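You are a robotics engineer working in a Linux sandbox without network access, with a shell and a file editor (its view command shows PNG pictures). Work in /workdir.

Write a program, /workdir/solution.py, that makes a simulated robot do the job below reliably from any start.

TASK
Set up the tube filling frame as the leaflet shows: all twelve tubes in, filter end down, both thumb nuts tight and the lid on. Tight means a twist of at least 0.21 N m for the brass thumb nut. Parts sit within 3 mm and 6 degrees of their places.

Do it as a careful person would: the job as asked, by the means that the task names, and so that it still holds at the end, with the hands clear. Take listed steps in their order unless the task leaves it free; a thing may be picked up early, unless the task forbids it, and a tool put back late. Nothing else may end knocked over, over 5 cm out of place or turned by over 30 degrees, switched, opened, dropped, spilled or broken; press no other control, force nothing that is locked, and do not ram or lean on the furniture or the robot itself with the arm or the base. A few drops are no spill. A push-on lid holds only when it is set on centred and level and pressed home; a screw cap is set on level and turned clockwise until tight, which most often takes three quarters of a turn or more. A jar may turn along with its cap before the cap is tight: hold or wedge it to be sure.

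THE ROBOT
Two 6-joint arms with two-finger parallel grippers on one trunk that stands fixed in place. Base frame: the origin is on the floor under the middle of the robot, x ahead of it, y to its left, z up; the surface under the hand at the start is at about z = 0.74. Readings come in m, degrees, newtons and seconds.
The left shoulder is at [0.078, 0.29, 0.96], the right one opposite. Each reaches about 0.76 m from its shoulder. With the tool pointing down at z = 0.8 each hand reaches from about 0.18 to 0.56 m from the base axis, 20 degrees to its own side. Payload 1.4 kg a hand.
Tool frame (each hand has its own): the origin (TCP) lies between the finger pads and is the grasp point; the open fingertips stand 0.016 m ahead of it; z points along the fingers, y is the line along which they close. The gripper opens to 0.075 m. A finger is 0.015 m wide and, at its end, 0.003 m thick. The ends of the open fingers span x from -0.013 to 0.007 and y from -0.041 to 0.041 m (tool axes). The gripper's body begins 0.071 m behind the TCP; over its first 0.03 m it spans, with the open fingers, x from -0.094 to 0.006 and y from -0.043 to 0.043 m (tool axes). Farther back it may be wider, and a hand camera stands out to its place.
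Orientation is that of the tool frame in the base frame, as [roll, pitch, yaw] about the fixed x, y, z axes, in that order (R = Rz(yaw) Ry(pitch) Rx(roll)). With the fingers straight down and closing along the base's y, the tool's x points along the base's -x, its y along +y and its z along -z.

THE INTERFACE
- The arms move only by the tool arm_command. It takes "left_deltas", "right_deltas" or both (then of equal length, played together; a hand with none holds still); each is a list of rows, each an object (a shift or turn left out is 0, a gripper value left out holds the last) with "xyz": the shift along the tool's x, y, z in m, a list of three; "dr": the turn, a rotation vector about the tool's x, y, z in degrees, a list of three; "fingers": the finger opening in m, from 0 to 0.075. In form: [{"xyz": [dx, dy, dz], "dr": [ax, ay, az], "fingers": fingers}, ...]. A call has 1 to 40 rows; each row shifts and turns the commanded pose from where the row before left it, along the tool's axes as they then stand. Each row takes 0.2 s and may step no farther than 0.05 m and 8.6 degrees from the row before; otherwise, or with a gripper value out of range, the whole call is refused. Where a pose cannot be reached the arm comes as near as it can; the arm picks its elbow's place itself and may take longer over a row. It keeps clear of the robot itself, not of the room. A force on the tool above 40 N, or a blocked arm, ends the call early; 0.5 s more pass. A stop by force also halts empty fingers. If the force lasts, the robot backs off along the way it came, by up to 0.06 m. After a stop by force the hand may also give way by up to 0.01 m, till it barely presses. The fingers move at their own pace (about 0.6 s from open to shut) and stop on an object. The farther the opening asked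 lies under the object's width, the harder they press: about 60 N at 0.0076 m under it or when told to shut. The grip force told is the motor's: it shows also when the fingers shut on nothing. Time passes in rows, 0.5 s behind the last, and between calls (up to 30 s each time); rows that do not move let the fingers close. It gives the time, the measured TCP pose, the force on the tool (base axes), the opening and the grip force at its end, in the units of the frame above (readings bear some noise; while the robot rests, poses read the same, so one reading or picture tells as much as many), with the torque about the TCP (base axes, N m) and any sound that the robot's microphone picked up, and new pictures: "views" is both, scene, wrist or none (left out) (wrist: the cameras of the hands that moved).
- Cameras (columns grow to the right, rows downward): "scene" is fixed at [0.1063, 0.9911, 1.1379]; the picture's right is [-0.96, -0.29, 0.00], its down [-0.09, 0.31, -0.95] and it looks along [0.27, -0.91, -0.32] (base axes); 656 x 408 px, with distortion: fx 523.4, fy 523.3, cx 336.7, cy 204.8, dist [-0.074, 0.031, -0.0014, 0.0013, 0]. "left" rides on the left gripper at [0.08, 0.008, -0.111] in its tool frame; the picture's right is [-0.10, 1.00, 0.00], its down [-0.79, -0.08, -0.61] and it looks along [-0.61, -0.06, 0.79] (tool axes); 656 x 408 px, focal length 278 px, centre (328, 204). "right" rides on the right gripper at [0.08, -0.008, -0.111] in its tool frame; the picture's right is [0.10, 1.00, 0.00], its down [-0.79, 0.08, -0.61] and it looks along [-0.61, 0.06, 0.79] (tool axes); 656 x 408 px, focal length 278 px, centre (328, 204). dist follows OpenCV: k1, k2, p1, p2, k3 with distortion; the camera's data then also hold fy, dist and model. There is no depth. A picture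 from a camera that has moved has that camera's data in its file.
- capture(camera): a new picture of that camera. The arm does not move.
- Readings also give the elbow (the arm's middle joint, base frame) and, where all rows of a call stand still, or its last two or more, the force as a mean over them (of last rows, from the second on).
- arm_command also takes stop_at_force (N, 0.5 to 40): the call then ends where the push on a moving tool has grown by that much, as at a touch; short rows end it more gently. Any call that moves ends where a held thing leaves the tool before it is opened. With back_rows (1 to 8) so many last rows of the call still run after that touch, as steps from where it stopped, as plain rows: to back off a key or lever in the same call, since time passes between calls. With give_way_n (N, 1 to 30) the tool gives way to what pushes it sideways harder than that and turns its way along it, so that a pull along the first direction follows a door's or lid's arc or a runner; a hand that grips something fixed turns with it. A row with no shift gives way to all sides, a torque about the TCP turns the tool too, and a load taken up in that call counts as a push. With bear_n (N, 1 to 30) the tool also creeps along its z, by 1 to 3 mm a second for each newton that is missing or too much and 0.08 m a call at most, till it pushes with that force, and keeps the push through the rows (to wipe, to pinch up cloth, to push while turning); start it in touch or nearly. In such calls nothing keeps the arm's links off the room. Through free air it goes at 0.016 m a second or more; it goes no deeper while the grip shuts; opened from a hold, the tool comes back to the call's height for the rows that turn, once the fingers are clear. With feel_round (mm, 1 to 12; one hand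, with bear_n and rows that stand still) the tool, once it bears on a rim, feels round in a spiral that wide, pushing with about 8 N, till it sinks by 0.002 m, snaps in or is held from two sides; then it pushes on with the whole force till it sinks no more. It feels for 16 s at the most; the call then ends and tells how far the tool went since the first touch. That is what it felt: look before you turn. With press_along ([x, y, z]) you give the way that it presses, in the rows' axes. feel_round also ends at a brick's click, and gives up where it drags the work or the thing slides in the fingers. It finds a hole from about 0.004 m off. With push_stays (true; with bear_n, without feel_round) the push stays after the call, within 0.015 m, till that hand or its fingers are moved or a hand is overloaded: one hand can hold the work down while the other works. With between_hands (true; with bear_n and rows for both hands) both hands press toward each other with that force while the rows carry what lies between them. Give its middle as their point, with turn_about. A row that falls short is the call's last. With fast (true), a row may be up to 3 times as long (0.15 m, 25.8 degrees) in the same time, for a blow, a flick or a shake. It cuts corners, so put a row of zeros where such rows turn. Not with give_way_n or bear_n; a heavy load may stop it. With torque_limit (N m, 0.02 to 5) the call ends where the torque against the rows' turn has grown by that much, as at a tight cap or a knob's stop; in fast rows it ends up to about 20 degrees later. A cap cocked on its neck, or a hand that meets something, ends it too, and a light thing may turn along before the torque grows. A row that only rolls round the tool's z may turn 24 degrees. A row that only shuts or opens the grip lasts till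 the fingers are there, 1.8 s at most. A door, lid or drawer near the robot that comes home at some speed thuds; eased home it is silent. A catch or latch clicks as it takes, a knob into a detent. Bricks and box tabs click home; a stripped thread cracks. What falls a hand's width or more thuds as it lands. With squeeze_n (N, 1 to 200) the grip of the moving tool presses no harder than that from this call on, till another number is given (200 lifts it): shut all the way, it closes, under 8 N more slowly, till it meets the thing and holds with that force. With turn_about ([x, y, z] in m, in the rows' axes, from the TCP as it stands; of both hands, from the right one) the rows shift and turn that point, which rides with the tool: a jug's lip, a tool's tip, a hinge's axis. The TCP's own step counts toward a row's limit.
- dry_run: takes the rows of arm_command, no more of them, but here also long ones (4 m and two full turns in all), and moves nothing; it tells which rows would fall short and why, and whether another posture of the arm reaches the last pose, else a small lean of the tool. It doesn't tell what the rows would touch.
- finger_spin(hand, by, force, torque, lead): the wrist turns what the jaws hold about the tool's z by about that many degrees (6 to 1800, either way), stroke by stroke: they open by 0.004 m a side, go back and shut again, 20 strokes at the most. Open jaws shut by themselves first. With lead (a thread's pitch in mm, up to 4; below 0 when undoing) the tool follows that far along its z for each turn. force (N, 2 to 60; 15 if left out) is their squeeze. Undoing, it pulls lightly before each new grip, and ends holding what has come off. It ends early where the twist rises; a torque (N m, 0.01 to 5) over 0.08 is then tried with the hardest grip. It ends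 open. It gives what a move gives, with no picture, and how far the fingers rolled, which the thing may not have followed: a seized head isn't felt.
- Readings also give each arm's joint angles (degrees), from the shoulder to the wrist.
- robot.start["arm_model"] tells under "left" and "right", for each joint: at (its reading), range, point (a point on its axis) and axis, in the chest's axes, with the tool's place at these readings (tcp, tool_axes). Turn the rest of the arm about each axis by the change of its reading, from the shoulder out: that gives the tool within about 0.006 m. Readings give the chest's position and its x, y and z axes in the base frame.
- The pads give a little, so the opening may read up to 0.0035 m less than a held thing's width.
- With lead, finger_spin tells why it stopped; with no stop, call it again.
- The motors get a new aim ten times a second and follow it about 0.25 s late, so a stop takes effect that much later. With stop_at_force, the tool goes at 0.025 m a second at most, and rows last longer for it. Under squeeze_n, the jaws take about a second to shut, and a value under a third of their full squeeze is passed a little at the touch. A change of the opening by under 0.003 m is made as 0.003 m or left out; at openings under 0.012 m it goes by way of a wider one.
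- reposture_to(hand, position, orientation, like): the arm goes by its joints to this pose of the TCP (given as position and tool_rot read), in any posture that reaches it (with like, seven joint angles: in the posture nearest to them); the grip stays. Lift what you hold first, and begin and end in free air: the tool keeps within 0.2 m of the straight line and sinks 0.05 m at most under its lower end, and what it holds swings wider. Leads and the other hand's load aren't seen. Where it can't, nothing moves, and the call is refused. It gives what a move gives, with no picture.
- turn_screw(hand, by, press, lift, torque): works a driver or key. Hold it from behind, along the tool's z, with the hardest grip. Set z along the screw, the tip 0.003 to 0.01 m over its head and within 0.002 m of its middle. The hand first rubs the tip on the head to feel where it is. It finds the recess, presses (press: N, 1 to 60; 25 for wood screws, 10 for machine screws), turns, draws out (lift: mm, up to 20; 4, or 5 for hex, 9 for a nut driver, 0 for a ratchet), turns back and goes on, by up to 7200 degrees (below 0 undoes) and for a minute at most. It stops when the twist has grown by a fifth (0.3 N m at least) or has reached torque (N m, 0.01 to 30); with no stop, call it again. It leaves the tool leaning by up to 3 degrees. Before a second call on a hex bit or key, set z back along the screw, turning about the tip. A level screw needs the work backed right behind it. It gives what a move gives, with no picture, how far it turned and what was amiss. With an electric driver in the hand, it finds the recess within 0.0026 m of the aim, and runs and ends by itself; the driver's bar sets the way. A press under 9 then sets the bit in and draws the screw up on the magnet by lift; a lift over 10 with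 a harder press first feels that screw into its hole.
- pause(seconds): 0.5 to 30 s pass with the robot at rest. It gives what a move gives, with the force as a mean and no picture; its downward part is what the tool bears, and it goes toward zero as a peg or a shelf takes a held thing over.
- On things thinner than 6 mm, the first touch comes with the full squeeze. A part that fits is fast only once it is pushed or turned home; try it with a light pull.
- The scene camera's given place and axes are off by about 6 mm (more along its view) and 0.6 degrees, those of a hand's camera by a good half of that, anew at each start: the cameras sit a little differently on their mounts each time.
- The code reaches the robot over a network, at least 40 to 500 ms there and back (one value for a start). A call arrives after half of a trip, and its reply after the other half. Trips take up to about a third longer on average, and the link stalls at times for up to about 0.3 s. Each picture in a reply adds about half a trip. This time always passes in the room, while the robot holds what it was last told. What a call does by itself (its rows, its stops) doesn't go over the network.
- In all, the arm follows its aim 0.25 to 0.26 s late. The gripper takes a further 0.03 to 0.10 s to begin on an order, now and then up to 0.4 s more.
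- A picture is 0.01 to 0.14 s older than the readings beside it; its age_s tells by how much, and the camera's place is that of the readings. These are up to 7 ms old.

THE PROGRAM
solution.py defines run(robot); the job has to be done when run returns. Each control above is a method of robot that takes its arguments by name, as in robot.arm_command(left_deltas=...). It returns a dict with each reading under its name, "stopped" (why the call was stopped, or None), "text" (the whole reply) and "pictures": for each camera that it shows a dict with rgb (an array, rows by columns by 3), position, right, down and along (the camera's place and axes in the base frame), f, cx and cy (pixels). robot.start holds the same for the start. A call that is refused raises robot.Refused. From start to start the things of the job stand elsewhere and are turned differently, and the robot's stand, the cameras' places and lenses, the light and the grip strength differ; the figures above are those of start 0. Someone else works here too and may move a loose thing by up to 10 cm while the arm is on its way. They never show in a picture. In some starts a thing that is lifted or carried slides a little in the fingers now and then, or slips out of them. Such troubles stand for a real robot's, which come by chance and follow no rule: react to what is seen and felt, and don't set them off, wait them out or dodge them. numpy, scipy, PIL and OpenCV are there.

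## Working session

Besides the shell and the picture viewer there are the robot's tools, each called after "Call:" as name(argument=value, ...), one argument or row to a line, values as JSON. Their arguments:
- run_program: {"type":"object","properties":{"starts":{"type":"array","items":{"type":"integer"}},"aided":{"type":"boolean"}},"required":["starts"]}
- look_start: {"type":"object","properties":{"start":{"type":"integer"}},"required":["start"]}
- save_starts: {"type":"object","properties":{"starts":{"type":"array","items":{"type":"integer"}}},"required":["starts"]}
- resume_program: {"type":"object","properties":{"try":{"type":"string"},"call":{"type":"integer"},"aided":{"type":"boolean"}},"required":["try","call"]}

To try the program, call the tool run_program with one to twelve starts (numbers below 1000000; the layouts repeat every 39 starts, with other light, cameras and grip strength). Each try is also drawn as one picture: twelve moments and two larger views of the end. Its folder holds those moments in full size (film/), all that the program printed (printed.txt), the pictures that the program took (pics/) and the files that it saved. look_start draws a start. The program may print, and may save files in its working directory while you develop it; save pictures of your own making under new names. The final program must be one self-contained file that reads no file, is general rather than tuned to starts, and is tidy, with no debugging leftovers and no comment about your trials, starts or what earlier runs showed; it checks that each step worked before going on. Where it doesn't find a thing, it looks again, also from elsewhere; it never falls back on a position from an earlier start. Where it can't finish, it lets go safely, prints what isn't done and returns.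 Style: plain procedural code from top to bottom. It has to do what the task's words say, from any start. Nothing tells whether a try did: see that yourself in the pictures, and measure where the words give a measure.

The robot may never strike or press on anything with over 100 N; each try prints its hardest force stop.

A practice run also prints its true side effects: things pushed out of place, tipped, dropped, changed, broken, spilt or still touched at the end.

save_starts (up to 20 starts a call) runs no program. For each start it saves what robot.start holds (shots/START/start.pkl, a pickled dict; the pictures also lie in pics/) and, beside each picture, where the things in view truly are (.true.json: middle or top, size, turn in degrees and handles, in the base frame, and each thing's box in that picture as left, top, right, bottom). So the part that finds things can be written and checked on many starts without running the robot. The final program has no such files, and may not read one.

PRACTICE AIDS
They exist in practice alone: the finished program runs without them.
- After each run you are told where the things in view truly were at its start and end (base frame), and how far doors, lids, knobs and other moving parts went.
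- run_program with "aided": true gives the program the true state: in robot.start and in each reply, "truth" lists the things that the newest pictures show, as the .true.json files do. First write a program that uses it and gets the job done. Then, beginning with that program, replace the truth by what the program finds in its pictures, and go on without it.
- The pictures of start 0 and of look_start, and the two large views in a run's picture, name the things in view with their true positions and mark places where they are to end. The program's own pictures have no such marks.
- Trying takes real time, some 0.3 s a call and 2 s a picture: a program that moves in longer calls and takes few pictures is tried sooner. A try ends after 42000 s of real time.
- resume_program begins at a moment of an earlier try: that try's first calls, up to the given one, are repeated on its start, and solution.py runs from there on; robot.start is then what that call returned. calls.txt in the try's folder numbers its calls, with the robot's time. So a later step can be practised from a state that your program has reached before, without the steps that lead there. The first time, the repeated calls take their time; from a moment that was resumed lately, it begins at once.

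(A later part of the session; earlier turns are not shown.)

View /workdir/v/m.png

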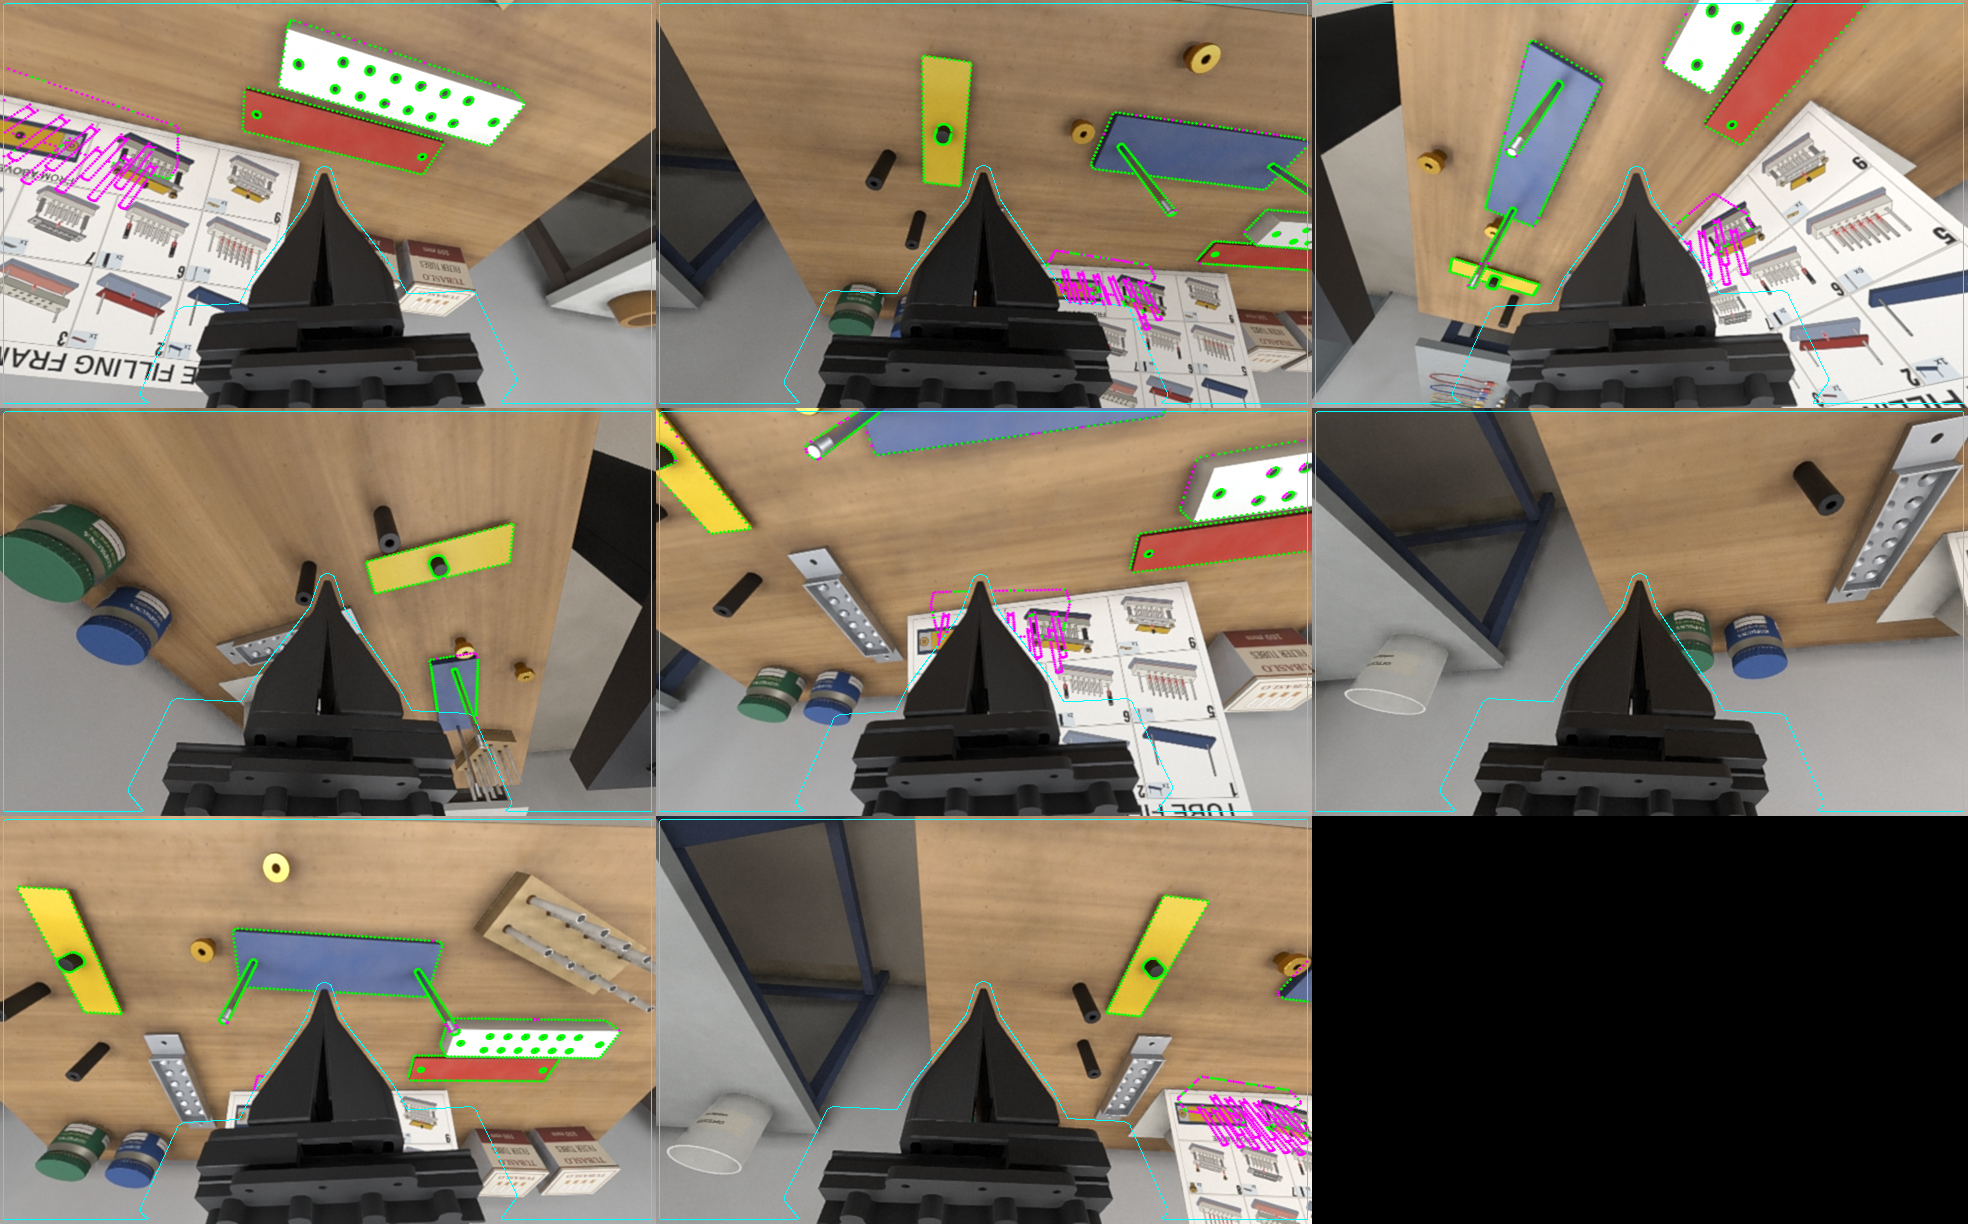

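```bash
cd /workdir && wc -l src/*.py dev/*.py
```

```text
   319 src/a_core.py
   469 src/b_see.py
   111 dev/ba.py
     3 dev/build.py
    33 dev/cal0.py
    18 dev/dbg.py
    43 dev/exp0.py
    37 dev/kin.py
   786 dev/main.py
    12 dev/mont.py
     5 dev/msgs.py
    42 dev/rob.py
    10 dev/t1.py
    47 dev/t10.py
    31 dev/t11.py
    51 dev/t12.py
    30 dev/t13.py
    22 dev/t2.py
    43 dev/t3.py
    35 dev/t4.py
    13 dev/t5.py
    15 dev/t6.py
    14 dev/t7.py
    11 dev/t8.py
    28 dev/t9.py
  2228 total
```

```bash
cd /workdir && cat src/a_core.py
```

```text
"""Set up the tube filling frame: pad, block, twelve tubes, sleeves, tray, thumb nuts and lid.

Lengths are in mm, angles in radians, and z counts from the table top. One Kalman filter holds the errors of both
arms and the poses of all parts; every picture of a hand camera corrects it by the parts' edges.
"""
import itertools

import cv2
import numpy as np
from scipy.spatial.transform import Rotation

DEG = np.pi / 180
TABLE_HEIGHT = 740.0
SIDE = {"left": 1, "right": -1}
OTHER = {"left": "right", "right": "left"}
S = {}

# ---------------------------------------------------------------- rigid motions


def shift(x=0.0, y=0.0, z=0.0):
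    x, y, z = np.broadcast_arrays(x, y, z)
    pose = np.tile(np.eye(4), x.shape + (1, 1))
    pose[..., 0, 3], pose[..., 1, 3], pose[..., 2, 3] = x, y, z
    return pose


def turn(axis, angle):
    pose = np.tile(np.eye(4), np.shape(angle) + (1, 1))
    i, j = (axis + 1) % 3, (axis + 2) % 3
    pose[..., i, i] = pose[..., j, j] = np.cos(angle)
    pose[..., j, i], pose[..., i, j] = np.sin(angle), -np.sin(angle)
    return pose


def flat(x, y, yaw=0.0):
    return shift(x, y) @ turn(2, yaw)


def inverse(pose):
    result = pose.copy()
    result[..., :3, :3] = np.swapaxes(pose[..., :3, :3], -1, -2)
    result[..., :3, 3] = -(pose[..., None, :3, 3] @ pose[..., :3, :3])[..., 0, :]
    return result


def apply(pose, points):
    points = np.asarray(points, float)
    if points.ndim == 1:
        return pose[..., :3, :3] @ points + pose[..., :3, 3]
    return points @ np.swapaxes(pose[..., :3, :3], -1, -2) + pose[..., None, :3, 3]


def to_pose(step):
    pose = shift(*step[3:])
    pose[:3, :3] = cv2.Rodrigues(np.array(step[:3], float))[0]
    return pose


def to_step(pose):
    return np.r_[Rotation.from_matrix(pose[:3, :3]).as_rotvec(), pose[:3, 3]]


def adjoint(pose):
    matrix = np.zeros((6, 6))
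    matrix[:3, :3] = matrix[3:, 3:] = pose[:3, :3]
    matrix[3:, :3] = np.cross(pose[:3, 3], pose[:3, :3].T).T
    return matrix


def length(vectors):
    return np.linalg.norm(vectors, axis=-1)


def unit(vectors):
    return vectors / (length(vectors)[..., None] + 1e-12)


def heading(pose):
    return np.arctan2(pose[..., 1, 0], pose[..., 0, 0])


def wrap(angle, period=2 * np.pi):
    return (angle + period / 2) % period - period / 2


def spread(turns, shifts):
    """Six standard deviations from degrees and mm."""
    return np.r_[np.broadcast_to(turns, 3) * DEG, np.broadcast_to(shifts, 3)]


# ---------------------------------------------------------------- arms

SHOULDER = {hand: shift(60, 300 * side, 220) for hand, side in SIDE.items()}
LINKS = (shift(), shift(20), shift(0, 0, 264), shift(-60, 0, 245), shift(0, 0, 74), shift())
AXES = (2, 1, 1, 1, 0, 2)
WRIST_TO_TCP = shift(44, 0, 166.3)
JOINT_LOW = np.array([-125, -80, 27, -84, -84, -113]) * DEG
JOINT_HIGH = np.array([125, 112, 165, 84, 84, 113]) * DEG
LINK_MASSES = ((1, (0, 0, 130), 1.4), (2, (-50, 0, 120), 1.0), (3, (20, 0, 50), 0.45), (4, (0, 0, 30), 0.4),
               (5, (5, 0, 80), 0.65))
OFFSET, SAG, STAND, MOUNT, PLAY = (slice(i, i + 6) for i in range(0, 30, 6))
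ARM_SLOT = {"left": slice(0, 30), "right": slice(30, 60)}
PLAY_SPREAD = np.array([0.08, 0.07, 0.07, 0.14, 0.14, 0.22]) * DEG
ARM_MEAN = np.r_[np.array([0, 0.3, 0, 0, 0, 0, 0, 0.04, 0.04, 0.65, 0.9, 0.3, 0, -0.85, 0]) * DEG, np.zeros(15)]
ARM_SPREAD = np.r_[np.array([1, 0.6, 0.8, 3, 2, 3, 0.01, 0.04, 0.04, 0.3, 0.4, 0.3]) * DEG,
                   spread(0.3, (8, 4, 3)), spread(0.3, 3), PLAY_SPREAD]


def link_frames(hand, joints):
    frames, pose = [], SHOULDER[hand]
    for i in range(6):
        pose = pose @ LINKS[i] @ turn(AXES[i], joints[..., i])
        frames.append(pose)
    return frames + [pose @ WRIST_TO_TCP]


def ideal_joints(hand, pose):
    """Joint angles of a faultless arm for tool poses; NaN out of reach."""
    wrist = inverse(SHOULDER[hand]) @ pose @ inverse(WRIST_TO_TCP)
    azimuth = np.arctan2(wrist[..., 1, 3], wrist[..., 0, 3])
    local = turn(2, -azimuth) @ wrist
    pitch = np.arctan2(local[..., 0, 2], local[..., 2, 2]) % (2 * np.pi)
    out, up = local[..., 0, 3] - 20 - 74 * np.sin(pitch), local[..., 2, 3] - 74 * np.cos(pitch)
    upper, fore = 264, np.hypot(60, 245)
    cosine = (out ** 2 + up ** 2 - upper ** 2 - fore ** 2) / (2 * upper * fore)
    bend = np.arccos(np.where(abs(cosine) <= 1, cosine, np.nan))
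    shoulder = np.arctan2(out, up) - np.arctan2(fore * np.sin(bend), upper + fore * cosine)
    elbow = bend + np.arctan2(60, 245)
    return np.stack([azimuth, shoulder, elbow, pitch - shoulder - elbow, -np.arcsin(local[..., 1, 2].clip(-1, 1)),
                     np.arctan2(local[..., 1, 0], local[..., 1, 1])], -1)


def weight_torques(hand, joints):
    frames = link_frames(hand, joints)
    load = sum(MASS[kind(name)] for name in children(hand))
    torques = np.zeros(6)
    for link, point, mass in LINK_MASSES + ((6, (0, 0, 0), load),):
        centre = apply(frames[link], point)
        for i in range(min(link + 1, 6)):
            lever, axis = centre - frames[i][:3, 3], frames[i][:3, AXES[i]]
            torques[i] += 0.00981 * mass * (lever[0] * axis[1] - lever[1] * axis[0])
    return torques


def stand_error(hand):
    return SHOULDER[hand] @ to_pose(S["arms"][ARM_SLOT[hand]][STAND]) @ inverse(SHOULDER[hand])


def true_tool(hand, joints):
    """The tool's true pose at these joint readings, and how it depends on the filter's state."""
    errors, torques, stand = S["arms"][ARM_SLOT[hand]], weight_torques(hand, joints), stand_error(hand)
    frames = [stand @ f for f in link_frames(hand, joints + errors[OFFSET] + errors[SAG] * torques + errors[PLAY])]
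    axes = np.array([frames[i][:3, AXES[i]] for i in range(6)])
    twists = np.c_[axes, np.cross([f[:3, 3] for f in frames[:6]], axes)].T
    jacobian = np.zeros((6, len(S["cov"])))
    jacobian[:, ARM_SLOT[hand]] = np.c_[twists, twists * torques, adjoint(SHOULDER[hand]), np.zeros((6, 6)), twists]
    return frames[6], jacobian


def true_camera(view):
    hand = view["hand"]
    pose, jacobian = true_tool(hand, view["joints"])
    pose = pose @ S["mount"][hand] @ to_pose(S["arms"][ARM_SLOT[hand]][MOUNT])
    jacobian[:, ARM_SLOT[hand]][:, MOUNT] = adjoint(pose)
    return pose, jacobian


def tool(hand):
    return true_tool(hand, S["joints"][hand])[0]


def true_joints(hand, poses):
    return ideal_joints(hand, inverse(stand_error(hand)) @ poses)


def joint_room(hand, angles):
    """How far true joint angles lie inside their limits."""
    readings = angles - S["arms"][ARM_SLOT[hand]][OFFSET]
    return np.nan_to_num(np.minimum(readings - JOINT_LOW, JOINT_HIGH - readings).min(-1), nan=-1.0)


def joints_for(hand, pose):
    """The joint readings at which the tool truly has this pose."""
    errors = S["arms"][ARM_SLOT[hand]]
    joints = true_joints(hand, pose) - errors[OFFSET] - errors[PLAY]
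    return joints - errors[SAG] * weight_torques(hand, joints)


# ---------------------------------------------------------------- parts

WOOD, BLUE, RED, BRASS, YELLOW, CORK, PALE, BLACK, LIGHT, ANY = range(10)
POSTS = (-112, 112)
POST_TOP = 151
BLOCK_HOLES = [(28 * i - 70, y) for i in range(6) for y in (-14, 14)]
RACK_HOLES = [(32 * i - 80, y) for i in range(6) for y in (-18, 18)]
# form, colour, x, y, half length or radius, half width, bottom and top; a plate shows only the outline of its top,
# and a rim only the long sides of that
SOLIDS = {
    "base": [("box", BLUE, 0, 0, 134.7, 39.4, 0.8, 14.5)] + [("rod", ANY, x, 0, 4, 4, 15, 149.6) for x in POSTS],
    "pad": [("box", RED, 0, 0, 128, 28, 0.5, 8)],
    "block": [("box", PALE, 0, 0, 128, 28, 0.6, 30)],
    "rack": [("box", ANY, 0, 0, 100, 37, 0, 29.5)],
    "tube": [("rod", PALE, 0, 0, 4, 4, 30, 100), ("rod", CORK, 0, 0, 4, 4, 0, 30)],
    "sleeve": [("rod", BLACK, 0, 0, 11, 11, 0.3, 71)],
    "tray": [("plate", PALE, 0, 0, 128, 28, 0, 9), ("rim", PALE, 0, 0, 88, 28, 9, 23.5)],
    "nut": [("rod", BRASS, 0, 0, 14.25, 14.25, 16, 27), ("rod", BRASS, 0, 0, 9, 9, 0, 16)],
    "lid": [("plate", YELLOW, 0, 0, 88, 28, 0, 10), ("rod", BLACK, 0, 0, 9.9, 9.9, 10, 29.3)],
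}
# x, y, radius and height of the holes' mouths
HOLES = {
    "pad": [(x, 0, 4.6, 7.5) for x in POSTS],
    "block": [(x, 0, 4.4, 29) for x in POSTS] + [(x, y, 4.3, 28.9) for x, y in BLOCK_HOLES],
    "sleeve": [(0, 0, 4.6, 71)],
    "tray": [(x, 0, 4.2, 9) for x in POSTS],
    "nut": [(0, 0, 4.5, 27)],
}
MASS = {"base": 0, "pad": 0.13, "block": 0.45, "tube": 0, "sleeve": 0.03, "tray": 0.35, "nut": 0.06, "lid": 0.06}
TUBES = [f"tube {i + 1}" for i in range(12)]
SLEEVES, NUTS = ["sleeve 1", "sleeve 2"], ["nut 1", "nut 2"]
PARTS = ["base", "pad", "lid", "block", "tray", "rack"] + NUTS + SLEEVES + TUBES
PART_SLOT = {name: slice(60 + 6 * i, 66 + 6 * i) for i, name in enumerate(PARTS)}
LONG_PARTS = ("pad", "block", "tray")


def kind(name):
    return name.split()[0]


def children(parent):
    return [name for name, holder in S["parent"].items() if holder == parent]


def family(name):
    return [name] + [member for child in children(name) for member in family(child)]


def where(name):
    """A part's pose in the room. Each pose is kept relative to what carries the part."""
    if name is None:
        return np.eye(4)
    if name in SIDE:
        return tool(name)
    return where(S["parent"][name]) @ S["pose"][name]


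def where_with_jacobian(name):
    if name is None:
        return np.eye(4), np.zeros((6, len(S["cov"])))
    if name in SIDE:
        return true_tool(name, S["joints"][name])
    pose, jacobian = where_with_jacobian(S["parent"][name])
    pose = pose @ S["pose"][name]
    jacobian[:, PART_SLOT[name]] = adjoint(pose)
    return pose, jacobian


def loosen(name, deviations, frame=None):
    """Add doubt to a part's pose, given about the axes of a frame in the room (by default level, at the part)."""
    pose = where(name)
    if frame is None:
        frame = flat(pose[0, 3], pose[1, 3], heading(pose)) @ shift(0, 0, pose[2, 3])
    factor = adjoint(inverse(pose) @ frame) * deviations
    S["cov"][PART_SLOT[name], PART_SLOT[name]] += factor @ factor.T


def set_pose(name, parent, pose, deviations, frame=None):
    S["parent"][name], S["pose"][name] = parent, inverse(where(parent)) @ pose
    S["cov"][PART_SLOT[name]] = S["cov"][:, PART_SLOT[name]] = 0
    loosen(name, deviations, frame)


def on_table(degrees, distance):
    return spread((0.05, 0.05, degrees), (distance, distance, 0.2))


def correct(change):
    S["arms"] += change[:60]
    for name in S["pose"]:
        S["pose"][name] = S["pose"][name] @ to_pose(change[PART_SLOT[name]])


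def age_filter(hand, travel, amount=1):
    """The play in the joints changes when the arm moves."""
    keep = np.exp(-travel / (12 * DEG))
    slot = np.arange(60)[ARM_SLOT[hand]]
    play, offset = slot[PLAY], slot[OFFSET]
    S["arms"][play] *= keep
    S["cov"][play] *= keep
    S["cov"][:, play] *= keep
    S["cov"][play, play] += (1 - keep ** 2) * (amount * PLAY_SPREAD) ** 2
    S["cov"][offset, offset] += (1 - keep ** 2) * (0.2 * PLAY_SPREAD) ** 2


def note_readings(reply):
    S["reply"] = reply
    for hand in SIDE:
        pose = shift(*(1000 * np.array(reply[hand + "_position"]) - (0, 0, TABLE_HEIGHT)))
        pose[:3, :3] = Rotation.from_euler("xyz", reply[hand + "_tool_rot"], degrees=True).as_matrix()
        joints = ideal_joints(hand, pose)
        if hand in S["joints"]:
            age_filter(hand, length(joints - S["joints"][hand]))
        S["joints"][hand], S["opening"][hand] = joints, 1000 * reply[hand + "_opening"]


def begin(robot):
    S.clear()
    S.update(robot=robot, arms=np.tile(ARM_MEAN, 2), parent={}, pose={}, joints={}, opening={}, mount={}, fits={},
             cov=np.diag(np.r_[ARM_SPREAD, ARM_SPREAD, np.zeros(6 * len(PARTS))] ** 2),
             wood={hand: np.array([0.19, 0.29, 5.0]) for hand in SIDE})
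    note_readings(robot.start)
    S["aim"] = dict(S["joints"])
    for hand in SIDE:
        picture = robot.start["pictures"][hand]
        camera = shift(*(1000 * np.array(picture["position"]) - (0, 0, TABLE_HEIGHT)))
        camera[:3, :3] = Rotation.from_matrix(np.array([picture[k] for k in ("right", "down", "along")]).T).as_matrix()
        S["mount"][hand] = inverse(link_frames(hand, S["joints"][hand])[6]) @ camera
```

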